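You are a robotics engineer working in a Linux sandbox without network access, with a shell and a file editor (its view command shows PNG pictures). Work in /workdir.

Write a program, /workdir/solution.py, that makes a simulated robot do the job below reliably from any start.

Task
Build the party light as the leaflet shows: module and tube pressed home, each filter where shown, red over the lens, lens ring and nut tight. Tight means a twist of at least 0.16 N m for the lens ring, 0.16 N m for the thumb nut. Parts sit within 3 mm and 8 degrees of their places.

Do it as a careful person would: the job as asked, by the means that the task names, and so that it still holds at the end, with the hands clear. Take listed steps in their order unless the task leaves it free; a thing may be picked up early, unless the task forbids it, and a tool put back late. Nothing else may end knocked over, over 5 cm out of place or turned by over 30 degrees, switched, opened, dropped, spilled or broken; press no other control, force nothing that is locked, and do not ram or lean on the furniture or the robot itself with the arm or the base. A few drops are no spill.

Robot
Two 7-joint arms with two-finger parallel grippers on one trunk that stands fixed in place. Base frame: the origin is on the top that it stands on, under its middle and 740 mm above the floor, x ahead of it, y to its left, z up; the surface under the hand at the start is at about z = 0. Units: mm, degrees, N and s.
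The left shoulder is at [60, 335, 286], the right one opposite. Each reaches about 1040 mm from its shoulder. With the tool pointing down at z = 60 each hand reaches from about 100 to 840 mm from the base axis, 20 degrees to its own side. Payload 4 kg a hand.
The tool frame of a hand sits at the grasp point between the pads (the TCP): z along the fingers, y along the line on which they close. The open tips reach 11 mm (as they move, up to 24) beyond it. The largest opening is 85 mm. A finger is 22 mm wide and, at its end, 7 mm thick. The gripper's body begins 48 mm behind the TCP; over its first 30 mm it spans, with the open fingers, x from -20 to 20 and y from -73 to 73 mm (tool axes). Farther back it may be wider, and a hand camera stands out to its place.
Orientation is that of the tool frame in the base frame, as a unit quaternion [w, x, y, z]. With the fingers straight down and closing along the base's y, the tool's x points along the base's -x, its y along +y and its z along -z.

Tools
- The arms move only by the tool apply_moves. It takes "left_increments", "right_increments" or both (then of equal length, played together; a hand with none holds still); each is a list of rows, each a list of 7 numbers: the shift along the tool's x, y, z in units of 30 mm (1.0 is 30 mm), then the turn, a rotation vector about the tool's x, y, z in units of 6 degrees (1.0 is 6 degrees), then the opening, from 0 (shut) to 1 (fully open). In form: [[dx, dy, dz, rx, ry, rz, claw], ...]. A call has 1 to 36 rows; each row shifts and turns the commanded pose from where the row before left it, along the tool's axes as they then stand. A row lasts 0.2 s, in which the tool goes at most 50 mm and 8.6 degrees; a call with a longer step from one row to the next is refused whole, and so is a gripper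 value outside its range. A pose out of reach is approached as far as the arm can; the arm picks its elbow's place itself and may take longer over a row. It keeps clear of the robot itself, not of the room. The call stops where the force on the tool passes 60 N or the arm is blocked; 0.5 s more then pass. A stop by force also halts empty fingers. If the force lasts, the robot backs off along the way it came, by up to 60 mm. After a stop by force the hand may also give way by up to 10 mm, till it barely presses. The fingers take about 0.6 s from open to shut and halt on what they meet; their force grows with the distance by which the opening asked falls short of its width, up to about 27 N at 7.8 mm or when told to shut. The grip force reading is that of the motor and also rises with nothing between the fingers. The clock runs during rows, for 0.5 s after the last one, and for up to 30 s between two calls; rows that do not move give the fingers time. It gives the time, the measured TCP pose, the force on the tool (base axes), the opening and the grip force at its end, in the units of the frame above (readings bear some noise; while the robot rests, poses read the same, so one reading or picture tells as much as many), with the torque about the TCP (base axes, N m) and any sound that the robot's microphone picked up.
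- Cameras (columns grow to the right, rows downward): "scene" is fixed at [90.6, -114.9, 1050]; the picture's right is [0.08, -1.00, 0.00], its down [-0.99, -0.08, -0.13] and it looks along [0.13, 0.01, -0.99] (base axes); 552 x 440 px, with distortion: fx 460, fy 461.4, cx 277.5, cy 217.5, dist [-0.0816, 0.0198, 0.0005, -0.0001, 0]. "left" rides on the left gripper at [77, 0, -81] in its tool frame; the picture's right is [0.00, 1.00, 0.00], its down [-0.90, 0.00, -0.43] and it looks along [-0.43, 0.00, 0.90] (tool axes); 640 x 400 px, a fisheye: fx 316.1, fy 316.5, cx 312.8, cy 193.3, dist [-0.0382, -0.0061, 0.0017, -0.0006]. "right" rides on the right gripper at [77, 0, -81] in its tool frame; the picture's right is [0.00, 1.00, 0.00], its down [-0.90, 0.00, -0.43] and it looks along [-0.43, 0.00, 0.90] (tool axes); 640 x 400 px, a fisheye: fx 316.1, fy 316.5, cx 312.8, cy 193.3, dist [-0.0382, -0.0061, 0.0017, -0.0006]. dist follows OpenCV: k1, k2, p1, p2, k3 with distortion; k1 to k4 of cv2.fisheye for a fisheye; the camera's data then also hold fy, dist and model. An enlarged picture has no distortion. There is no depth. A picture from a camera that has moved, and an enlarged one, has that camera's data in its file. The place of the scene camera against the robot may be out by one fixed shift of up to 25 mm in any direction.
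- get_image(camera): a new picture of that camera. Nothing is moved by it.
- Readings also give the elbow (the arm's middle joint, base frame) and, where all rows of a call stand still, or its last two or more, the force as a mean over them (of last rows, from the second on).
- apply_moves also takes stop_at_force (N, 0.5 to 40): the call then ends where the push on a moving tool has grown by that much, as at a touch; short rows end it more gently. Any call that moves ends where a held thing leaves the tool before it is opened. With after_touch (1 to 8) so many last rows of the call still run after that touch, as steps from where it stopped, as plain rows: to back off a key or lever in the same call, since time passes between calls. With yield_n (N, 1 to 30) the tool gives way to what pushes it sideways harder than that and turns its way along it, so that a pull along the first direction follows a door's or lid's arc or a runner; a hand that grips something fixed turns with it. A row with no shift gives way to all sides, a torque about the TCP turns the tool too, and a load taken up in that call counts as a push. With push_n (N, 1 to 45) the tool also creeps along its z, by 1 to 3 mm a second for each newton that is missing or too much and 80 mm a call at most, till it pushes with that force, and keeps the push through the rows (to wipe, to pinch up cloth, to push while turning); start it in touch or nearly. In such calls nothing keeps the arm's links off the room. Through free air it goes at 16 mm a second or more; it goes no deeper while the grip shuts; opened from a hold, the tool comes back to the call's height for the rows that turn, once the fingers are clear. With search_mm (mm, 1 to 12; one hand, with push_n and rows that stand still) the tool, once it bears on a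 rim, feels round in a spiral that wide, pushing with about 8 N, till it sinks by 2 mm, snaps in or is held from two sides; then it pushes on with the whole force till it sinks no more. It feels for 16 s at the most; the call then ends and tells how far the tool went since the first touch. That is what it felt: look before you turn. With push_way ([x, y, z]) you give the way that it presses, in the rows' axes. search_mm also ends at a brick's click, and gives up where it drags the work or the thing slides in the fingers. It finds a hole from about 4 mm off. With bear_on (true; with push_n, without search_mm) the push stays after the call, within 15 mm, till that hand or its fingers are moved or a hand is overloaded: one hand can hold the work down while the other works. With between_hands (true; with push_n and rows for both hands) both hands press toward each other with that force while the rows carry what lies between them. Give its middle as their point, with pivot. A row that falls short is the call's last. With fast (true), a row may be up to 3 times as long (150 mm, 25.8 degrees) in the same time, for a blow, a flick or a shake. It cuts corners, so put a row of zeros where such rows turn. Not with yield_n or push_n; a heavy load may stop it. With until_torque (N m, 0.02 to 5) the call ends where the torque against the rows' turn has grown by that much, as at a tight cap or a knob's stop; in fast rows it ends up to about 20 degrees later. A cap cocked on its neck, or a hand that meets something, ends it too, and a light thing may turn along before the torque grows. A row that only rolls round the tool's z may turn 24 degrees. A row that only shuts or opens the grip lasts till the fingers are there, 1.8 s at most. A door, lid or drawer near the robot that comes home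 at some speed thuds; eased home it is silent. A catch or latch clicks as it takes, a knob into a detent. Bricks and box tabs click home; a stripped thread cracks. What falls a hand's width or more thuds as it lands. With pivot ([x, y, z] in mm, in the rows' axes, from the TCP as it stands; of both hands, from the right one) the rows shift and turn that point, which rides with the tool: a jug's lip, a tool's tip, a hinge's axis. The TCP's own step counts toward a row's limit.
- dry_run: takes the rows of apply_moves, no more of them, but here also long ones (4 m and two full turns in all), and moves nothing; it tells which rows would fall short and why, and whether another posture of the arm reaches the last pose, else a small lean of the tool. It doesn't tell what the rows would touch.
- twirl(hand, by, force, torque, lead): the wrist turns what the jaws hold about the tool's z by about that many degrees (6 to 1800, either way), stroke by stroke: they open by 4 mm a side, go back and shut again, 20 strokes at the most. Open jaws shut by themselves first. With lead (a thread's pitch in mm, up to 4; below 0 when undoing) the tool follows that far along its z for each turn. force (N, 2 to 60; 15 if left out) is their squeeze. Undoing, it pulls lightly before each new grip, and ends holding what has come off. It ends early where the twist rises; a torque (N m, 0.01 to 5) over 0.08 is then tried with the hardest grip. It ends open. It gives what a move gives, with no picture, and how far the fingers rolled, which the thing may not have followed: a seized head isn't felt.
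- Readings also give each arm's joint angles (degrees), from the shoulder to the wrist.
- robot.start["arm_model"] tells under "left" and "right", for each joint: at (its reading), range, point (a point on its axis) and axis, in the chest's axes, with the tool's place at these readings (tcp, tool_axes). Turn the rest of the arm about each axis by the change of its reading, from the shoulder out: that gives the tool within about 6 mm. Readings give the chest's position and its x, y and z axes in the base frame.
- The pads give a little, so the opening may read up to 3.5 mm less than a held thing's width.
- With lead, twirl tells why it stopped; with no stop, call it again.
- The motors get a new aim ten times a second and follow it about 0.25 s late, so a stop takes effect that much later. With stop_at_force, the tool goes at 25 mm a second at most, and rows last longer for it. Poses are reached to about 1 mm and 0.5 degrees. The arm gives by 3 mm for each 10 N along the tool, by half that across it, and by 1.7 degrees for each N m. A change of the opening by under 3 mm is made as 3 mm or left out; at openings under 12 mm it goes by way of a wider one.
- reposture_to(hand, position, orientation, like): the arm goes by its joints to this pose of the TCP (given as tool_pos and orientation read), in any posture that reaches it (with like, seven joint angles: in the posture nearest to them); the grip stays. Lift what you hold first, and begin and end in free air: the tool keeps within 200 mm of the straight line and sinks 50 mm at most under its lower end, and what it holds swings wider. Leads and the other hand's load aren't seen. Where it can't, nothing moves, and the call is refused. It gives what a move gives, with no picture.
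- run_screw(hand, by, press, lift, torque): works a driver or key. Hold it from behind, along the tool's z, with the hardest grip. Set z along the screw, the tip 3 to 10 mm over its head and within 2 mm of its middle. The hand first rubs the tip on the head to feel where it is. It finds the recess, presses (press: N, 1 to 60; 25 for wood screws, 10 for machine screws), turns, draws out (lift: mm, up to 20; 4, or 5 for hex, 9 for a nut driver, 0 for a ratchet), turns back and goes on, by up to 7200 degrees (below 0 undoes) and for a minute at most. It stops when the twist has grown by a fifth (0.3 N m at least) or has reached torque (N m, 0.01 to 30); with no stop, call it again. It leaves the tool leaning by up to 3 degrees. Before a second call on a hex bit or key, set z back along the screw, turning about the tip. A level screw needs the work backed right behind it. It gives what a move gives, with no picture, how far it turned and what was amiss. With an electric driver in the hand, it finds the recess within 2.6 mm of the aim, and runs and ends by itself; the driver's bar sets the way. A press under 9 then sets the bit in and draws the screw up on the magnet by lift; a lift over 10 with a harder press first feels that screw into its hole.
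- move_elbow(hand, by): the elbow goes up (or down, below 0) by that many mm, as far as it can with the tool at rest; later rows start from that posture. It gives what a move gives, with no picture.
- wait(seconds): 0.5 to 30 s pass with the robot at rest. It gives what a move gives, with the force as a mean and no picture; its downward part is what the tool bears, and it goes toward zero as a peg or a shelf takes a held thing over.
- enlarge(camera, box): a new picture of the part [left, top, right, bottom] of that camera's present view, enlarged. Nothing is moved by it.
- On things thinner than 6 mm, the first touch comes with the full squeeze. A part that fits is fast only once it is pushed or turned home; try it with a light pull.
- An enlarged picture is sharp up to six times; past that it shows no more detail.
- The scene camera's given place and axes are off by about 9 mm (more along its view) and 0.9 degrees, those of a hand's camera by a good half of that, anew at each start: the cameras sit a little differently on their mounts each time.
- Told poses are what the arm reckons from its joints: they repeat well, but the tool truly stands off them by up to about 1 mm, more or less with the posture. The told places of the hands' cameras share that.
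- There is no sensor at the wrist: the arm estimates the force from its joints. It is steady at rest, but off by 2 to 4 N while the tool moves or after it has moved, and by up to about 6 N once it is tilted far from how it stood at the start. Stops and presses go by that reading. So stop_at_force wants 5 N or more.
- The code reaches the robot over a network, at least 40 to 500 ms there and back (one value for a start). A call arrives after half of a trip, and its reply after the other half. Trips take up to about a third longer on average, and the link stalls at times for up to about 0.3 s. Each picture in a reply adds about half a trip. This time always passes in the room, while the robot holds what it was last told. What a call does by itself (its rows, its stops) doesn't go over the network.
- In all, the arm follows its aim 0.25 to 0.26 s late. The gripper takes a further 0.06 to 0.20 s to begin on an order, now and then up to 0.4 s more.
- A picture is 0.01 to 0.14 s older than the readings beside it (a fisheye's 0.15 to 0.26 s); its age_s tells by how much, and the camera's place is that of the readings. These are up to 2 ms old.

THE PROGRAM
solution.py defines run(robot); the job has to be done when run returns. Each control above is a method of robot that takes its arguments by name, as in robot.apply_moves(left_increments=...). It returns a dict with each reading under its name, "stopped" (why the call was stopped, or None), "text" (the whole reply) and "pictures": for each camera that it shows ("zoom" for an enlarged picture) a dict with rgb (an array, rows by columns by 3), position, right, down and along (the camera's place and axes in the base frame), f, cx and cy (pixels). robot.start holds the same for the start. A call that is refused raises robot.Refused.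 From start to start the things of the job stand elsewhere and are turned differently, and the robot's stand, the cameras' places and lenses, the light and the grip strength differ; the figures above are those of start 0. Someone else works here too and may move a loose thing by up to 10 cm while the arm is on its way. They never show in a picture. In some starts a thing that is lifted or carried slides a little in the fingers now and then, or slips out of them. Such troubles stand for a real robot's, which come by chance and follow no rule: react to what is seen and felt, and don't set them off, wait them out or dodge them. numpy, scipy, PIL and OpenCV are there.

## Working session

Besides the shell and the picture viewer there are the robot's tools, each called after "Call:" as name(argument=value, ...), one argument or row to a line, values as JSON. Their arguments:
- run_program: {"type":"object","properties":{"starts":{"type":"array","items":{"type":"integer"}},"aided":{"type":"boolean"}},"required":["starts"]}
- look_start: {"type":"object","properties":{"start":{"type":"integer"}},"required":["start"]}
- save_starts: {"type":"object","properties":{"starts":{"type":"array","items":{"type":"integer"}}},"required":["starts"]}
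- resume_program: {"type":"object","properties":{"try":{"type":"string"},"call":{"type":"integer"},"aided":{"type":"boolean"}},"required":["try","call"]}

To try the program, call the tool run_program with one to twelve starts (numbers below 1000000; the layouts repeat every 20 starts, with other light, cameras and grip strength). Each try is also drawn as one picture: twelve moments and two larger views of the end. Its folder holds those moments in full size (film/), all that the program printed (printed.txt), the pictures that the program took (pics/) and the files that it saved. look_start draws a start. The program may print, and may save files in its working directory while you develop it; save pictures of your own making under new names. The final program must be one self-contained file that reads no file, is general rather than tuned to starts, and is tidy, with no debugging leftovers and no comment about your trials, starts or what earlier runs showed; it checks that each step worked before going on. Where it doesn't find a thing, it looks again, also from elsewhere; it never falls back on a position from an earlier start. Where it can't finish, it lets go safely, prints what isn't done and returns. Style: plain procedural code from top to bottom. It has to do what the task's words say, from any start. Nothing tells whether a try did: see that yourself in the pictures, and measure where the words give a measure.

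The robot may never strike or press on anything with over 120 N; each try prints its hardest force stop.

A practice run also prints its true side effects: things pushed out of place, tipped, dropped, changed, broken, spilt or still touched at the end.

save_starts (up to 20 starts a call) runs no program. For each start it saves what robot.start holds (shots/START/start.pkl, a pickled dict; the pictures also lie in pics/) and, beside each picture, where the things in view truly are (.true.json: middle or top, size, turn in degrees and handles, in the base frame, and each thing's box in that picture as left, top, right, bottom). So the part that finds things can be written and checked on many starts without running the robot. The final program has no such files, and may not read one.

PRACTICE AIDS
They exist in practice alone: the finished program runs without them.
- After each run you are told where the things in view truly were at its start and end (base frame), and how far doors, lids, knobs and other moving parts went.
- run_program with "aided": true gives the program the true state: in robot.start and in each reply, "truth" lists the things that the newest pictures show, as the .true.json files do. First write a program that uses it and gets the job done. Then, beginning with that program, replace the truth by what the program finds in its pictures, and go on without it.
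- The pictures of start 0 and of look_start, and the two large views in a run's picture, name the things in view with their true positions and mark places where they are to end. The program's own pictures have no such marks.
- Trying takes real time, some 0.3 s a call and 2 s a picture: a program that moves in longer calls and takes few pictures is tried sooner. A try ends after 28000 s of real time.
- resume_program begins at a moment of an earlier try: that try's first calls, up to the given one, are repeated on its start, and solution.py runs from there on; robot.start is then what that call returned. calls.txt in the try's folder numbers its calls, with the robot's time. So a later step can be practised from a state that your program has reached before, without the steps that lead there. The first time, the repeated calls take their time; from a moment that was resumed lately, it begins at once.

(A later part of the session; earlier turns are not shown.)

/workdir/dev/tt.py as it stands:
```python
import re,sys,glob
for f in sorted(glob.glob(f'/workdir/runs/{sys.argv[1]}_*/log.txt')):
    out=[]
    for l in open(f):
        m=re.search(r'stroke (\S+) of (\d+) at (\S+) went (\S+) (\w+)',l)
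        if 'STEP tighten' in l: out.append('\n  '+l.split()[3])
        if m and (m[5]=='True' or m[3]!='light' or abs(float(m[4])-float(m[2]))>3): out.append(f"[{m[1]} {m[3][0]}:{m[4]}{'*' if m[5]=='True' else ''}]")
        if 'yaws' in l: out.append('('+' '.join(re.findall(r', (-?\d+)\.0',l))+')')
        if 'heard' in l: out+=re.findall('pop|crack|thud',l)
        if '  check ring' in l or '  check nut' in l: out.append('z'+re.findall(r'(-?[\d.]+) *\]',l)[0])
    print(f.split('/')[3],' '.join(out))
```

View /workdir/pics/a.png

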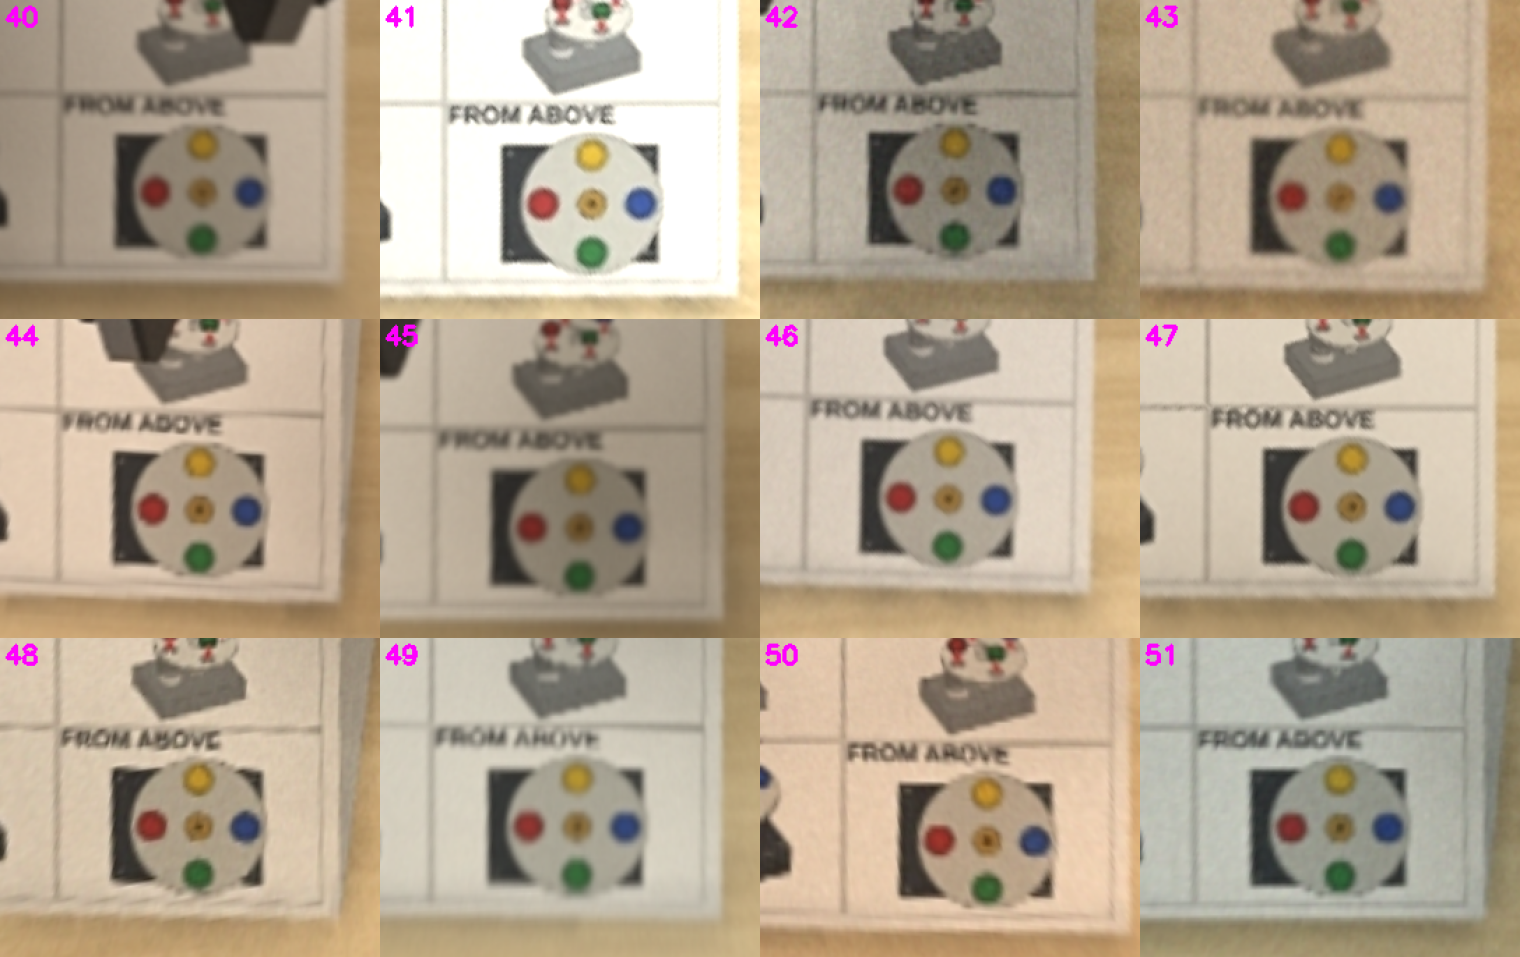

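```bash
cd /workdir; for s in 44 45 49; do echo == $s; grep -B4 -A3 "pop" runs/051_start$s/log.txt | cut -c1-210; done; echo; grep -A22 "fetch red" runs/051_start45/log.txt | cut -c1-160 | head -60
```

```text
== 44
 224.6   fit 33 ring [270.8  26.4 163.1] moved [-0.2 -0.2 -0.9] [-0.3  0.5  0. ] q 0.90
 224.6 measure_base right housing
 224.6   fit 34 housing [271.1  26.6   0. ] moved [-0.2  0.4  0. ] [ 0.   0.  -0.1] q 0.76
 224.6 seat ring
 232.2    ! ['heard: pop']
 232.2    seat ring 0 foot 78.0 [2.6, -0.2, 3.0] [270.7, 26.3, 104.1] [270.5  26.4 104.3  27.1  -0.2]
 232.2 release
 233.3    ! ['heard: snap']
== 45
 289.8   fit 32 ring [360.8  53.6 162.9] moved [-0.8 -0.1 -0.8] [-0.1  0.5 -0. ] q 0.98
 289.8 measure_base left housing
 289.8   fit 33 housing [360.9  53.6   0. ] moved [-0.6 -0.3  0. ] [0.  0.  0.1] q 0.77
 289.8 seat ring
 299.1    ! ['heard: pop', 'stopped in row 8 (left hand): the force on the tool changed by as much as was asked; the commanded pose now li']
 299.1    seat ring 0 foot 77.8 [1.5, -0.2, 1.7] [361.0, 53.6, 104.1] [360.9  53.5 104.5   9.1  -0.2]
 299.1 release
 300.3    ! ['heard: snap']
== 49
 278.9   fit 45 ring [232.8  21.2 160.8] moved [ 0.2 -0.5 -1.2] [-1.1 -0.3  0. ] q 0.94
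 278.9 measure_base right housing
 278.9   fit 46 housing [232.3  22.3   0. ] moved [-0.3  0.5  0. ] [0.  0.  0.1] q 0.75
 278.9 seat ring
 287.5    ! ['heard: pop']
 287.5    seat ring 0 foot 78.0 [-0.1, 0.6, 4.5] [233.5, 18.2, 105.8] [233.3  18.3 106.  105.5   9.3]
 287.5 release
 288.6    ! ['heard: snap']

 510.8 fetch red
 526.3 travel right [327.7 -44.3  98.1 280.  -40. ]
 532.0   fit 45 filter [323.9 -30.    0. ] moved [-1.2 -0.6  0. ] [0. 0. 0.] q 0.96
 540.9 travel right [ 260. -220.  190.    0.  -40.]
 553.9 mount TROUBLE the red had to be moved into the open
 553.9 back_off
 557.0 mount red
 557.0 find red
 557.0 survey
 557.0 travel right [ 232.2 -235.3  334.    28.8   25. ]
 563.3 scan right
 563.3   fit 47 filter [ 249.  -220.4    0. ] moved [5.  3.6 0. ] [0. 0. 0.] q 0.99
 563.3 pick red left [ 249.  -220.4   32.   150.     0. ]
 572.0 travel left [ 249.  -220.4  102.   150.     0. ]
 572.0 park right
 572.0 travel right [  60. -630.  350.  -90.    0.]
 590.4   fit 48 filter [ 248.  -220.6    0. ] moved [-1.  -0.2  0. ] [0. 0. 0.] q 0.93
 599.0 travel left [361.3  53.6 190.   39.3   0.1]
 612.5   fit 49 filter [361.6  53.8 158. ] moved [0.1 0.1 0. ] [-0.  0. -0.] q 0.93
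 612.5   fit 49 filter [361.5  53.7 157.9] moved [-0.   0.  -0.1] [-0.1  0.1 -0. ] q 0.94
 612.5 measure_base left wheel
 612.5   fit 50 wheel [312.   44.7  97.4] moved [ 0.2 -0.8  0. ] [0.  0.  0.1] q 0.91
 612.5 seat red
```

Call:
run_program(
  starts=[21,25,26,30,32,33,34,35,36,37,38,39],
  aided=true,
)

```text
start 21: the program ran to its end; ended at 1136 s after 523 calls; force stops 0; side effects: none; picture: runs/052_start21/film.png
truly, at the start (base frame, mm): party light housing middle [264.0, 35.0, 66.0], turned -5.0 degrees; filter wheel middle [387.0, -151.0, 12.0], turned -101.0 degrees; red filter middle [184.0, -321.0, 9.0], turned -81.0 degrees; green filter middle [399.0, 153.0, 9.0], turned 71.0 degrees; blue filter middle [173.0, -136.0, 9.0], turned 126.0 degrees; yellow filter middle [255.0, -149.0, 9.0], turned -130.0 degrees; led module middle [240.0, -70.0, 12.0], turned 75.0 degrees; lens tube middle [394.0, 78.0, 21.0], turned 109.0 degrees; lens ring middle [416.0, 307.0, 8.0], turned 87.0 degrees; thumb nut middle [334.0, 173.0, 8.0], turned -101.0 degrees; leaflet middle [600.0, 22.0, 133.0], turned -88.0 degrees; lamp holder block middle [245.0, 170.0, 8.0], turned -90.0 degrees; pitch knob middle [405.0, -400.0, 9.0], turned -90.0 degrees; volume knob middle [435.0, -440.0, 9.0], turned -90.0 degrees; platter middle [303.0, -485.0, 20.0], turned -90.0 degrees
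truly, at the end (base frame, mm): party light housing middle [264.0, 35.0, 66.0], turned -5.0 degrees; filter wheel middle [276.0, 34.0, 109.0], turned -95.0 degrees; red filter middle [226.0, 38.0, 106.0], turned 53.0 degrees; green filter middle [272.0, -16.0, 106.0], turned -23.0 degrees; blue filter middle [327.0, 29.0, 106.0], turned 121.0 degrees; yellow filter middle [280.0, 83.0, 106.0], turned -141.0 degrees; lens tube middle [226.0, 38.0, 61.0], turned 0.0 degrees; lens ring middle [226.0, 38.0, 82.0], turned 53.0 degrees; thumb nut middle [276.0, 34.0, 129.0], turned -66.0 degrees; turntable plinth middle [320.0, -740.0, 29.0], turned -90.0 degrees; platter middle [303.0, -485.0, 20.0], turned -90.0 degrees
Setback: the tube is not where it was
Setback: the left arm stopped: stopped (left hand): the held thing left the tool; the commanded pose is now the measured one
Setback: the right arm stopped: stopped in row 7 (right hand): the held thing left the tool; the commanded pose is now the measured one
Setback: the right arm stopped: stopped in row 4 (right hand): the held thing left the tool; the commanded pose is now the measured one
done ['module', 'tube', 'ring', 'wheel', 'red', 'yellow', 'blue', 'green', 'nut']

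start 25: the program ran to its end; ended at 969 s after 400 calls; force stops 0; side effects: none; picture: runs/052_start25/film.png
truly, at the start (base frame, mm): party light housing middle [324.0, 48.0, 66.0], turned -171.0 degrees; filter wheel middle [380.0, -226.0, 12.0], turned 14.0 degrees; red filter middle [125.0, -244.0, 9.0], turned 29.0 degrees; green filter middle [244.0, 263.0, 9.0], turned 111.0 degrees; blue filter middle [395.0, -94.0, 9.0], turned -6.0 degrees; yellow filter middle [161.0, -55.0, 9.0], turned 46.0 degrees; led module middle [521.0, 312.0, 12.0], turned -44.0 degrees; lens tube middle [465.0, 75.0, 21.0], turned 77.0 degrees; lens ring middle [347.0, 177.0, 8.0], turned -60.0 degrees; thumb nut middle [145.0, 225.0, 8.0], turned 88.0 degrees; leaflet middle [616.0, 18.0, 133.0], turned -90.0 degrees; lamp holder block middle [245.0, 170.0, 8.0], turned -90.0 degrees; pitch knob middle [405.0, -400.0, 9.0], turned -90.0 degrees; volume knob middle [435.0, -440.0, 9.0], turned -90.0 degrees; platter middle [303.0, -485.0, 20.0], turned -90.0 degrees; idler wheel middle [440.0, -500.0, 8.0], turned -90.0 degrees
truly, at the end (base frame, mm): party light housing middle [324.0, 48.0, 66.0], turned -171.0 degrees; filter wheel middle [313.0, 46.0, 109.0], turned 9.0 degrees; red filter middle [362.0, 54.0, 106.0], turned 24.0 degrees; green filter middle [305.0, 96.0, 106.0], turned -162.0 degrees; blue filter middle [264.0, 38.0, 106.0], turned 178.0 degrees; yellow filter middle [321.0, -3.0, 106.0], turned -34.0 degrees; led module middle [362.0, 54.0, 55.0], turned -57.0 degrees; lens tube middle [362.0, 54.0, 61.0], turned 6.0 degrees; lens ring middle [362.0, 54.0, 82.0], turned 52.0 degrees; thumb nut middle [312.0,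 46.0, 129.0], turned 97.0 degrees; turntable plinth middle [320.0, -740.0, 29.0], turned -90.0 degrees; platter middle [303.0, -485.0, 20.0], turned -90.0 degrees
done ['module', 'tube', 'ring', 'wheel', 'red', 'yellow', 'blue', 'green', 'nut']

start 26: the program ran to its end; ended at 1020 s after 428 calls; force stops 0; side effects: none; picture: runs/052_start26/film.png
truly, at the start (base frame, mm): party light housing middle [197.0, 32.0, 66.0], turned -7.0 degrees; filter wheel middle [372.0, -267.0, 12.0], turned 87.0 degrees; red filter middle [143.0, -260.0, 9.0], turned 121.0 degrees; green filter middle [63.0, 146.0, 9.0], turned 105.0 degrees; blue filter middle [276.0, -99.0, 9.0], turned -149.0 degrees; yellow filter middle [394.0, -6.0, 9.0], turned -109.0 degrees; led module middle [324.0, 173.0, 12.0], turned -36.0 degrees; lens tube middle [306.0, 270.0, 21.0], turned -110.0 degrees; lens ring middle [423.0, 91.0, 8.0], turned -113.0 degrees; thumb nut middle [333.0, -29.0, 8.0], turned 59.0 degrees; leaflet middle [603.0, 66.0, 133.0], turned -94.0 degrees; pitch knob middle [405.0, -400.0, 9.0], turned -90.0 degrees; lamp holder block middle [245.0, 170.0, 8.0], turned -90.0 degrees; volume knob middle [435.0, -440.0, 9.0], turned -90.0 degrees; idler wheel middle [440.0, -500.0, 8.0], turned -90.0 degrees; platter middle [303.0, -485.0, 20.0], turned -90.0 degrees
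truly, at the end (base frame, mm): party light housing middle [197.0, 32.0, 66.0], turned -7.0 degrees; filter wheel middle [209.0, 31.0, 109.0], turned 173.0 degrees; red filter middle [159.0, 36.0, 106.0], turned 4.0 degrees; green filter middle [203.0, -19.0, 106.0], turned -92.0 degrees; blue filter middle [259.0, 25.0, 106.0], turned -45.0 degrees; yellow filter middle [215.0, 81.0, 106.0], turned -25.0 degrees; led module middle [159.0, 37.0, 56.0], turned -86.0 degrees; lens tube middle [159.0, 37.0, 61.0], turned -47.0 degrees; lens ring middle [159.0, 37.0, 82.0], turned -140.0 degrees; thumb nut middle [209.0, 31.0, 129.0], turned -148.0 degrees; turntable plinth middle [320.0, -740.0, 29.0], turned -90.0 degrees; platter middle [303.0, -485.0, 20.0], turned -90.0 degrees
done ['module', 'tube', 'ring', 'wheel', 'red', 'yellow', 'blue', 'green', 'nut']

start 30: the program ran to its end; ended at 903 s after 440 calls; force stops 0; side effects: none; picture: runs/052_start30/film.png
truly, at the start (base frame, mm): party light housing middle [234.0, -196.0, 66.0], turned 74.0 degrees; filter wheel middle [327.0, -431.0, 12.0], turned -97.0 degrees; red filter middle [188.0, -428.0, 9.0], turned -114.0 degrees; green filter middle [395.0, 147.0, 9.0], turned -136.0 degrees; blue filter middle [87.0, -188.0, 9.0], turned -170.0 degrees; yellow filter middle [4.0, -449.0, 9.0], turned -58.0 degrees; led module middle [108.0, 80.0, 12.0], turned 93.0 degrees; lens tube middle [229.0, 168.0, 21.0], turned 152.0 degrees; lens ring middle [404.0, -14.0, 8.0], turned -132.0 degrees; thumb nut middle [281.0, -46.0, 8.0], turned 95.0 degrees; volume knob middle [385.0, -590.0, 9.0], turned -90.0 degrees; pitch knob middle [355.0, -550.0, 9.0], turned -90.0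 degrees; leaflet middle [565.0, -103.0, 133.0], turned -90.0 degrees; idler wheel middle [390.0, -650.0, 8.0], turned -90.0 degrees; motor pulley middle [380.0, -710.0, 8.0], turned -90.0 degrees; platter middle [253.0, -635.0, 20.0], turned -90.0 degrees
truly, at the end (base frame, mm): party light housing middle [234.0, -196.0, 66.0], turned 74.0 degrees; filter wheel middle [237.0, -185.0, 109.0], turned 73.0 degrees; red filter middle [223.0, -232.0, 106.0], turned -131.0 degrees; green filter middle [285.0, -200.0, 106.0], turned -152.0 degrees; blue filter middle [252.0, -137.0, 106.0], turned -158.0 degrees; yellow filter middle [189.0, -170.0, 106.0], turned 106.0 degrees; thumb nut middle [237.0, -185.0, 129.0], turned -42.0 degrees; platter middle [253.0, -635.0, 20.0], turned -90.0 degrees
done ['module', 'tube', 'ring', 'wheel', 'red', 'yellow', 'blue', 'green', 'nut']

start 32: the program ran to its end; ended at 1073 s after 428 calls; force stops 0; side effects: none; picture: runs/052_start32/film.png
truly, at the start (base frame, mm): party light housing middle [197.0, 79.0, 66.0], turned -90.0 degrees; filter wheel middle [218.0, -214.0, 12.0], turned -98.0 degrees; red filter middle [43.0, -108.0, 9.0], turned -180.0 degrees; green filter middle [91.0, 43.0, 9.0], turned 179.0 degrees; blue filter middle [76.0, -56.0, 9.0], turned 71.0 degrees; yellow filter middle [144.0, -57.0, 9.0], turned 12.0 degrees; led module middle [337.0, 250.0, 12.0], turned -52.0 degrees; lens tube middle [315.0, -65.0, 21.0], turned 150.0 degrees; lens ring middle [317.0, 76.0, 8.0], turned 91.0 degrees; thumb nut middle [244.0, 257.0, 8.0], turned 47.0 degrees; leaflet middle [514.0, 56.0, 133.0], turned -89.0 degrees; pitch knob middle [305.0, -350.0, 9.0], turned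 -90.0 degrees; lamp holder block middle [145.0, 220.0, 8.0], turned -90.0 degrees; volume knob middle [335.0, -390.0, 9.0], turned -90.0 degrees
truly, at the end (base frame, mm): party light housing middle [197.0, 79.0, 66.0], turned -90.0 degrees; filter wheel middle [197.0, 67.0, 109.0], turned 180.0 degrees; red filter middle [197.0, 118.0, 106.0], turned 100.0 degrees; green filter middle [147.0, 68.0, 106.0], turned 139.0 degrees; blue filter middle [197.0, 17.0, 106.0], turned 60.0 degrees; yellow filter middle [247.0, 67.0, 106.0], turned 81.0 degrees; lens tube middle [197.0, 117.0, 61.0], turned -169.0 degrees; lens ring middle [197.0, 117.0, 82.0], turned -18.0 degrees; thumb nut middle [197.0, 67.0, 129.0], turned 137.0 degrees; turntable plinth middle [220.0, -690.0, 29.0], turned -90.0 degrees; platter middle [203.0, -435.0, 20.0], turned -90.0 degrees; arm rest middle [220.0, -890.0, 41.0], turned -90.0 degrees
done ['module', 'tube', 'ring', 'wheel', 'red', 'yellow', 'blue', 'green', 'nut']

start 33: the program ran to its end; ended at 970 s after 449 calls; force stops 0; side effects: none; picture: runs/052_start33/film.png
truly, at the start (base frame, mm): party light housing middle [277.0, -82.0, 66.0], turned 91.0 degrees; filter wheel middle [311.0, -266.0, 12.0], turned 90.0 degrees; red filter middle [430.0, -10.0, 9.0], turned 152.0 degrees; green filter middle [374.0, 34.0, 9.0], turned 166.0 degrees; blue filter middle [153.0, -31.0, 9.0], turned -26.0 degrees; yellow filter middle [133.0, -279.0, 9.0], turned 27.0 degrees; led module middle [273.0, 224.0, 12.0], turned -66.0 degrees; lens tube middle [291.0, 88.0, 21.0], turned -139.0 degrees; lens ring middle [90.0, 202.0, 8.0], turned 98.0 degrees; thumb nut middle [354.0, 182.0, 8.0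], turned 30.0 degrees; leaflet middle [570.0, -58.0, 133.0], turned -91.0 degrees; lamp holder block middle [195.0, 70.0, 8.0], turned -90.0 degrees
truly, at the end (base frame, mm): party light housing middle [277.0, -82.0, 66.0], turned 90.0 degrees; filter wheel middle [277.0, -71.0, 109.0], turned 90.0 degrees; red filter middle [278.0, -121.0, 106.0], turned 33.0 degrees; green filter middle [327.0, -71.0, 106.0], turned 77.0 degrees; blue filter middle [277.0, -20.0, 106.0], turned -145.0 degrees; yellow filter middle [227.0, -71.0, 106.0], turned 177.0 degrees; thumb nut middle [277.0, -70.0, 129.0], turned -59.0 degrees; platter middle [253.0, -585.0, 20.0], turned -90.0 degrees; turntable plinth middle [270.0, -840.0, 29.0], turned -90.0 degrees
Setback: the module is not where it was
Setback: the right arm stopped: stopped in row 2 (right hand): the held thing left the tool; the commanded pose is now the measured one
done ['module', 'tube', 'ring', 'wheel', 'red', 'yellow', 'blue', 'green', 'nut']

start 34: the program ran to its end; ended at 994 s after 440 calls; force stops 0; side effects: none; picture: runs/052_start34/film.png
truly, at the start (base frame, mm): party light housing middle [283.0, -100.0, 66.0], turned -164.0 degrees; filter wheel middle [395.0, -270.0, 12.0], turned -90.0 degrees; red filter middle [318.0, 83.0, 9.0], turned 101.0 degrees; green filter middle [399.0, 174.0, 9.0], turned -164.0 degrees; blue filter middle [430.0, 10.0, 9.0], turned 22.0 degrees; yellow filter middle [408.0, -417.0, 9.0], turned 10.0 degrees; led module middle [115.0, -25.0, 12.0], turned -128.0 degrees; lens tube middle [95.0, -115.0, 21.0], turned 62.0 degrees; lens ring middle [217.0, 162.0, 8.0], turned 79.0 degrees; thumb nut middle [241.0, 289.0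, 8.0], turned 44.0 degrees; leaflet middle [592.0, -73.0, 133.0], turned -90.0 degrees; lamp holder block middle [245.0, 70.0, 8.0], turned -90.0 degrees
truly, at the end (base frame, mm): party light housing middle [283.0, -100.0, 66.0], turned -164.0 degrees; filter wheel middle [272.0, -103.0, 109.0], turned -74.0 degrees; red filter middle [320.0, -89.0, 106.0], turned 118.0 degrees; green filter middle [258.0, -55.0, 106.0], turned -78.0 degrees; blue filter middle [224.0, -117.0, 106.0], turned -142.0 degrees; yellow filter middle [286.0, -152.0, 106.0], turned -63.0 degrees; led module middle [319.0, -89.0, 55.0], turned 14.0 degrees; lens tube middle [319.0, -89.0, 61.0], turned 171.0 degrees; lens ring middle [319.0, -89.0, 82.0], turned -102.0 degrees; thumb nut middle [271.0, -103.0, 129.0], turned 60.0 degrees; platter middle [303.0, -585.0, 20.0], turned -90.0 degrees
done ['module', 'tube', 'ring', 'wheel', 'red', 'yellow', 'blue', 'green', 'nut']

start 35: the program ran to its end; ended at 889 s after 426 calls; force stops 0; side effects: none; picture: runs/052_start35/film.png
truly, at the start (base frame, mm): party light housing middle [245.0, -80.0, 66.0], turned -90.0 degrees; filter wheel middle [353.0, -322.0, 12.0], turned -89.0 degrees; red filter middle [113.0, -194.0, 9.0], turned -113.0 degrees; green filter middle [300.0, 108.0, 9.0], turned -63.0 degrees; blue filter middle [393.0, -96.0, 9.0], turned -137.0 degrees; yellow filter middle [205.0, -304.0, 9.0], turned -9.0 degrees; led module middle [145.0, -132.0, 12.0], turned 86.0 degrees; lens tube middle [175.0, 150.0, 21.0], turned -62.0 degrees; lens ring middle [309.0, 242.0, 8.0], turned -20.0 degrees; thumb nut middle [349.0, 5.0, 8.0], turned 18.0 degrees; leaflet middle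 [551.0, 29.0, 133.0], turned -87.0 degrees; lamp holder block middle [195.0, 70.0, 8.0], turned -90.0 degrees; pitch knob middle [355.0, -500.0, 9.0], turned -90.0 degrees; volume knob middle [385.0, -540.0, 9.0], turned -90.0 degrees
truly, at the end (base frame, mm): party light housing middle [245.0, -80.0, 66.0], turned -90.0 degrees; filter wheel middle [245.0, -92.0, 109.0], turned 0.0 degrees; red filter middle [245.0, -41.0, 106.0], turned -163.0 degrees; green filter middle [195.0, -92.0, 106.0], turned 117.0 degrees; blue filter middle [245.0, -141.0, 106.0], turned 101.0 degrees; yellow filter middle [295.0, -92.0, 106.0], turned -10.0 degrees; lens tube middle [245.0, -42.0, 61.0], turned -78.0 degrees; lens ring middle [245.0, -42.0, 82.0], turned -116.0 degrees; thumb nut middle [245.0, -92.0, 129.0], turned 98.0 degrees; platter middle [253.0, -585.0, 20.0], turned -90.0 degrees; turntable plinth middle [270.0, -840.0, 29.0], turned -90.0 degrees
done ['module', 'tube', 'ring', 'wheel', 'red', 'yellow', 'blue', 'green', 'nut']

start 36: the program ran to its end; ended at 899 s after 418 calls; force stops 0; side effects: none; picture: runs/052_start36/film.png
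truly, at the start (base frame, mm): party light housing middle [376.0, -527.0, 66.0], turned 0.0 degrees; filter wheel middle [531.0, -329.0, 12.0], turned 151.0 degrees; red filter middle [234.0, -155.0, 9.0], turned 36.0 degrees; green filter middle [322.0, -113.0, 9.0], turned 93.0 degrees; blue filter middle [621.0, -498.0, 9.0], turned -157.0 degrees; yellow filter middle [573.0, -560.0, 9.0], turned 32.0 degrees; led module middle [239.0, -53.0, 12.0], turned 49.0 degrees; lens tube middle [341.0, -250.0, 21.0], turned 156.0 degrees; lens ring middle [74.0, -128.0, 8.0], turned -89.0 degrees; thumb nut middle [276.0, -225.0, 8.0], turned 20.0 degrees; leaflet middle [558.0, -50.0, 133.0], turned -45.0 degrees; pitch knob middle [711.0, -491.0, 9.0], turned -45.0 degrees; platter middle [699.0, -624.0, 20.0], turned -45.0 degrees; volume knob middle [760.0, -499.0, 9.0], turned -45.0 degrees
truly, at the end (base frame, mm): party light housing middle [376.0, -527.0, 66.0], turned 0.0 degrees; filter wheel middle [388.0, -527.0, 109.0], turned -90.0 degrees; red filter middle [338.0, -527.0, 106.0], turned 36.0 degrees; green filter middle [389.0, -576.0, 106.0], turned 6.0 degrees; blue filter middle [438.0, -526.0, 106.0], turned -157.0 degrees; yellow filter middle [388.0, -477.0, 106.0], turned 122.0 degrees; led module middle [338.0, -527.0, 55.0], turned 74.0 degrees; lens tube middle [338.0, -527.0, 61.0], turned 153.0 degrees; lens ring middle [338.0, -527.0, 82.0], turned -81.0 degrees; thumb nut middle [388.0, -527.0, 129.0], turned 41.0 degrees; leaflet middle [558.0, -50.0, 133.0], turned -45.0 degrees
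done ['module', 'tube', 'ring', 'wheel', 'red', 'yellow', 'blue', 'green', 'nut']

start 37: the program ran to its end; ended at 1119 s after 479 calls; force stops 0; side effects: none; picture: runs/052_start37/film.png
truly, at the start (base frame, mm): party light housing middle [413.0, 28.0, 66.0], turned 83.0 degrees; filter wheel middle [398.0, -276.0, 12.0], turned -114.0 degrees; red filter middle [95.0, -106.0, 9.0], turned -36.0 degrees; green filter middle [139.0, 168.0, 9.0], turned 95.0 degrees; blue filter middle [209.0, 63.0, 9.0], turned 107.0 degrees; yellow filter middle [285.0, -86.0, 9.0], turned -61.0 degrees; led module middle [168.0, -49.0, 12.0], turned 10.0 degrees; lens tube middle [294.0, 257.0, 21.0], turned -22.0 degrees; lens ring middle [282.0, 92.0, 8.0], turned -117.0 degrees; thumb nut middle [420.0, 333.0, 8.0], turned 25.0 degrees; leaflet middle [613.0, -6.0, 133.0], turned -91.0 degrees; lamp holder block middle [245.0, 170.0, 8.0], turned -90.0 degrees; pitch knob middle [405.0, -400.0, 9.0], turned -90.0 degrees; volume knob middle [435.0, -440.0, 9.0], turned -90.0 degrees; platter middle [303.0, -485.0, 20.0], turned -90.0 degrees; idler wheel middle [440.0, -500.0, 8.0], turned -90.0 degrees
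truly, at the end (base frame, mm): party light housing middle [413.0, 28.0, 66.0], turned 83.0 degrees; filter wheel middle [415.0, 40.0, 109.0], turned -97.0 degrees; red filter middle [409.0, -11.0, 106.0], turned -174.0 degrees; green filter middle [465.0, 34.0, 106.0], turned 88.0 degrees; blue filter middle [421.0, 89.0, 106.0], turned -170.0 degrees; yellow filter middle [365.0, 46.0, 106.0], turned 112.0 degrees; thumb nut middle [415.0, 40.0, 129.0], turned -69.0 degrees; turntable plinth middle [320.0, -740.0, 29.0], turned -90.0 degrees; platter middle [303.0, -485.0, 20.0], turned -90.0 degrees
Setback: the module was missed
done ['module', 'tube', 'ring', 'wheel', 'red', 'yellow', 'blue', 'green', 'nut']

start 38: the program ran to its end; ended at 890 s after 437 calls; force stops 0; side effects: none; picture: runs/052_start38/film.png
truly, at the start (base frame, mm): party light housing middle [328.0, -21.0, 66.0], turned -174.0 degrees; filter wheel middle [381.0, -210.0, 12.0], turned 108.0 degrees; red filter middle [188.0, -138.0, 9.0], turned 174.0 degrees; green filter middle [434.0, 93.0, 9.0], turned 65.0 degrees; blue filter middle [257.0, -236.0, 9.0], turned 99.0 degrees; yellow filter middle [187.0, -244.0, 9.0], turned 113.0 degrees; led module middle [232.0, 239.0, 12.0], turned -178.0 degrees; lens tube middle [465.0, 253.0, 21.0], turned -126.0 degrees; lens ring middle [305.0, 302.0, 8.0], turned -176.0 degrees; thumb nut middle [168.0, 65.0, 8.0], turned 105.0 degrees; lamp holder block middle [245.0, 170.0, 8.0], turned -90.0 degrees; leaflet middle [614.0, 0.0, 133.0], turned -91.0 degrees; pitch knob middle [405.0, -400.0, 9.0], turned -90.0 degrees; volume knob middle [435.0, -440.0, 9.0], turned -90.0 degrees
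truly, at the end (base frame, mm): party light housing middle [328.0, -21.0, 66.0], turned -174.0 degrees; filter wheel middle [316.0, -22.0, 109.0], turned 96.0 degrees; red filter middle [366.0, -17.0, 106.0], turned 180.0 degrees; green filter middle [310.0, 28.0, 106.0], turned 161.0 degrees; blue filter middle [267.0, -28.0, 106.0], turned -73.0 degrees; yellow filter middle [322.0, -71.0, 106.0], turned 41.0 degrees; led module middle [366.0, -17.0, 55.0], turned -33.0 degrees; lens tube middle [365.0, -17.0, 61.0], turned 91.0 degrees; lens ring middle [365.0, -17.0, 82.0], turned 3.0 degrees; thumb nut middle [316.0, -22.0, 129.0], turned 100.0 degrees; turntable plinth middle [320.0, -740.0, 29.0], turned -90.0 degrees; platter middle [303.0, -485.0, 20.0], turned -90.0 degrees
Setback: the left arm stopped: stopped (left hand): the held thing left the tool; the commanded pose is now the measured one
Setback: the left arm stopped: stopped (left hand): the held thing left the tool; the commanded pose is now the measured one
done ['module', 'tube', 'ring', 'wheel', 'red', 'yellow', 'blue', 'green', 'nut']

start 39: the program ran to its end; ended at 1244 s after 535 calls; force stops 0; side effects: none; picture: runs/052_start39/film.png
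truly, at the start (base frame, mm): party light housing middle [215.0, 38.0, 66.0], turned -5.0 degrees; filter wheel middle [403.0, -168.0, 12.0], turned 77.0 degrees; red filter middle [401.0, 1.0, 9.0], turned -53.0 degrees; green filter middle [178.0, 150.0, 9.0], turned 65.0 degrees; blue filter middle [263.0, -167.0, 9.0], turned 170.0 degrees; yellow filter middle [257.0, -242.0, 9.0], turned 24.0 degrees; led module middle [157.0, -91.0, 12.0], turned -72.0 degrees; lens tube middle [249.0, 358.0, 21.0], turned -105.0 degrees; lens ring middle [347.0, 131.0, 8.0], turned -36.0 degrees; thumb nut middle [360.0, 264.0, 8.0], turned 123.0 degrees; pitch knob middle [405.0, -400.0, 9.0], turned -90.0 degrees; volume knob middle [435.0, -440.0, 9.0], turned -90.0 degrees; leaflet middle [608.0, -50.0, 133.0], turned -90.0 degrees; idler wheel middle [440.0, -500.0, 8.0], turned -90.0 degrees; platter middle [303.0, -485.0, 20.0], turned -90.0 degrees; lamp holder block middle [245.0, 170.0, 8.0], turned -90.0 degrees
truly, at the end (base frame, mm): party light housing middle [215.0, 38.0, 66.0], turned -5.0 degrees; filter wheel middle [227.0, 37.0, 109.0], turned -94.0 degrees; red filter middle [177.0, 41.0, 106.0], turned -166.0 degrees; green filter middle [223.0, -14.0, 106.0], turned -96.0 degrees; blue filter middle [276.0, 33.0, 106.0], turned 165.0 degrees; yellow filter middle [230.0, 87.0, 106.0], turned 110.0 degrees; lens tube middle [177.0, 41.0, 61.0], turned 109.0 degrees; lens ring middle [177.0, 41.0, 82.0], turned -51.0 degrees; thumb nut middle [227.0, 37.0, 129.0], turned -63.0 degrees; turntable plinth middle [320.0, -740.0, 29.0], turned -90.0 degrees; platter middle [303.0, -485.0, 20.0], turned -90.0 degrees
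Setback: the left arm stopped: stopped in row 6 (left hand): the held thing left the tool; the commanded pose is now the measured one
Setback: the left arm stopped: stopped (left hand): the held thing left the tool; the commanded pose is now the measured one
Setback: the right arm stopped: stopped (right hand): the held thing left the tool; the commanded pose is now the measured one
Setback: the red was missed
done ['module', 'tube', 'ring', 'wheel', 'red', 'yellow', 'blue', 'green', 'nut']
```

```bash
cd /workdir; python3 dev/tt.py 052 | cut -c1-260; echo; grep -E "module" runs/052_start26/log.txt | grep -E "truth|seat|fit" | cut -c1-160; grep -E "heard|press" runs/052_start26/log.txt | cut -c1-160 | head -20; grep -h "thud\|TROUBLE" runs/052_start33/log.txt | cut -c1-200
```

```text
052_start21 z-0.9 
  ring [900 h:30] (71 19 -5) [930 h:3*] (72 18 -5) [933 h:7*] (70 16 -5) [940 h:2*] (70 16 -5) [943 h:35] (53 0 -5) z0.1 thud z1.8 
  nut [2160 h:30] (-45 -95 -5) [2190 h:14*] (-59 -95 -5) [2204 h:15*] (-60 -95 -5) [2220 h:4*] (-57 -95 -5) [2224 h:35] (-66 -95 -5) z-0.8
052_start25 z-0.9 
  ring [900 h:22*] (62 14 -171) [922 h:2*] (60 13 -171) [925 h:2*] (60 13 -171) [926 h:18*] (52 6 -171) z0.2 z0.7 
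  nut [2160 h:30] (117 9 -171) [2190 h:24*] (97 9 -171) [2214 h:2*] (97 9 -171) [2216 h:1*] (97 9 -171) [2217 h:35] (97 9 -171) z0.2
052_start26 z-0.6 
  ring [900 h:28*] (-133 -40 -7) [928 h:7*] (-133 -42 -7) [935 h:6*] (-135 -43 -7) [942 h:12*] (-140 -47 -7) z-0.4 z2.3 
  nut [2160 h:30] (-126 173 -7) [2190 h:30] (-148 173 -7) [2220 h:30] (-148 173 -7) [2250 h:23*] (-148 173 -7) [2273 h:30] (-148 173 -7) [2303 h:8*] (-148 173 -7) [2311 h:1*] (-148 173 -7) [2313 h:2*] (-148 173 -7) [2315 h:26*] (-148 173 -7) z0.5
052_start30 z-1.2 
  ring [900 h:2*] (-59 80 74) [902 h:2*] (-61 80 74) [904 h:3*] (-63 79 74) [908 h:3*] (-64 77 74) z-0.3 z0.5 
  nut [2160 h:8*] (-35 73 74) [2168 h:9*] (-36 73 74) [2177 h:8*] (-35 73 74) [2185 h:20*] (-42 73 74) z0.1
052_start32 z-0.2 
  ring [900 h:23*] (-7 -159 -90) [923 h:3*] (-8 -160 -90) [926 h:2*] (-9 -161 -90) [928 h:15*] (-18 -169 -90) z0.4 z2.5 
  nut [2160 h:27*] (143 180 -90) [2187 h:4*] (137 180 -90) [2192 h:3*] (137 180 -90) [2195 h:5*] (137 180 -90) z0.3
052_start33 z-1.1 
  ring [900 h:12*] (-35 83 91) [912 h:12*] (-43 79 91) [924 h:4*] (-46 78 91) [928 h:10*] (-53 74 91) z-0.2 z1.6 
  nut [2160 h:22*] (-50 90 90) [2182 h:3*] (-48 90 90) [2185 h:12*] (-52 90 90) [2197 h:35] (-59 90 90) z1.
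052_start34 z-0.6 
  ring [900 h:10*] (-83 -177 -164) [910 h:4*] (-87 -178 -164) [913 h:2*] (-89 -178 -164) [916 h:23*] (-102 171 -164) z0.6 z1.3 
  nut [2160 h:11*] (60 -74 -164) [2171 h:7*] (61 -74 -164) [2178 h:6*] (61 -74 -164) [2184 h:35] (60 -74 -164) z0.6
052_start35 z-0.7 
  ring [900 h:5*] (-104 -74 -90) [905 h:6*] (-109 -75 -90) [911 h:6*] (-114 -76 -90) [917 h:5*] (-116 -78 -90) z0.5 z2.8 
  nut [2160 h:30] (110 0 -90) [2190 h:26*] (104 0 -90) [2216 h:5*] (98 0 -90) [2221 h:2*] (98 0 -90) [2223 h:33*] (98 0 -90) z0.9
052_start36 z-0.5 
  ring [900 h:12*] (-75 159 0) [912 h:2*] (-75 157 0) [914 h:4*] (-78 155 0) [918 h:8*] (-81 153 0) z-0.3 z0.9 
  nut [2160 h:21*] (41 -90 0) [2181 h:9*] (41 -90 0) [2190 h:11*] (41 -90 0) [2201 h:13*] (41 -90 0) z-0.2
052_start37 pop z0.1 
  ring [900 h:3*] (-24 -165 83) [903 h:2*] (-26 -165 83) [905 h:5*] (-31 -166 83) [910 h:11*] (-42 -170 83) z1. z1.9 
  nut [2160 h:19*] (-57 -97 83) [2179 h:10*] (-57 -97 83) [2189 h:19*] (-66 -97 83) [2208 h:26*] (-69 -97 83) z0.9
052_start38 thud thud pop z0.2 
  ring [900 h:15*] (9 96 -174) [915 h:6*] (5 95 -174) [920 h:2*] (5 94 -174) [923 h:5*] (3 91 -174) z0.7 z0.6 
  nut [2160 h:22*] (104 96 -174) [2182 h:14*] (103 96 -174) [2195 h:13*] (103 96 -174) [2208 h:35] (100 96 -174) z2.3
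052_start39 thud z-1.4 
  ring [900 h:5*] (-32 123 -5) [905 h:8*] (-40 120 -5) [913 h:7*] (-41 118 -5) [919 h:18*] (-51 109 -5) z-0.1 thud z0.9 
  nut [2160 h:8*] (-46 -94 -5) [2168 h:10*] (-54 -94 -5) [2178 h:23*] (-63 -94 -5) [2201 h:35] (-63 -94 -5) z-0.1

  36.5   fit 10 module [317.4 160.   11.4] moved [-1.6 -0.4  0. ] [0.  0.  0.6] q 0.88
  36.5   fit 10 module [335.2 191.4  11.4] moved [-1.8  3.8  0. ] [-0.   0.   0.6] q 0.65
 123.2   truth module ([324.0, 173.0, 12.0], -36.0, 90, [0.0, 23.0])
 123.2   fit 21 module [317.9 161.6  11.4] moved [0.5 1.6 0. ] [-0.   0.   0.1] q 0.93
 142.7   truth module ([159.0, 36.0, 168.0], -86.0, 0, [154.0, 182.0])
 142.7   fit 22 module [159.4  36.  155.6] moved [-0.1  0.   0. ] [-0.4 -0.  -0. ] q 0.92
 142.7   fit 22 module [159.3  36.8 155.4] moved [-0.1  0.8 -0.2] [-1.4 -0.1 -0. ] q 0.93
 142.7 seat module
 153.1    seat module 0 foot 48.0 [-2.7, -4.9, -3.5] [160.5, 19.5, 82.3] [160.6  19.2  76.8 -87.  -55.5]
 153.1    press [0. 0. 0.] [160.5, 19.5, 82.3] [160.6  19.2  82.3 -87.  -55.5]
 154.1    press [-0.2 -0.2  6.4] [160.5, 19.4, 82.2] [160.6  19.2  79.8 -87.  -55.5]
 155.2    press [ 0.2 -0.5  9.2] [160.5, 19.2, 81.7] [160.5  19.1  77.3 -87.  -55.5]
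 156.3    press [-0.1 -0.1 13.3] [160.3, 19.1, 80.7] [160.6  18.9  74.8 -87.  -55.5]
 157.3    ! ['heard: snap']
 157.3    press [ 0.4 -1.3 11.4] [160.4, 19.3, 77.1] [160.5  18.9  72.3 -87.  -55.5]
 217.8    press [0. 0. 0.] [160.4, 37.1, 78.4] [160.3  36.9  78.4 173.   -0.4]
 218.9    press [-0.4 -1.   4. ] [160.4, 37.2, 78.3] [160.3  36.9  75.9 173.   -0.4]
 219.9    press [-0.5 -2.7 11.5] [160.4, 37.3, 78.2] [160.1  36.5  73.4 173.   -0.4]
 221.0    press [-1.4 -2.3 15.3] [160.3, 37.2, 78.1] [160.   35.6  70.9 173.   -0.4]
 222.2    ! ['heard: snap']
 222.2    press [-0.4 -1.8 19.2] [159.9, 37.1, 77.0] [159.5  34.8  68.4 173.   -0.4]
 125.6 pick TROUBLE the module is not where it was
 330.9 press_on_top TROUBLE the right arm stopped: stopped in row 2 (right hand): the held thing left the tool; the commanded pose is now the measured one
```

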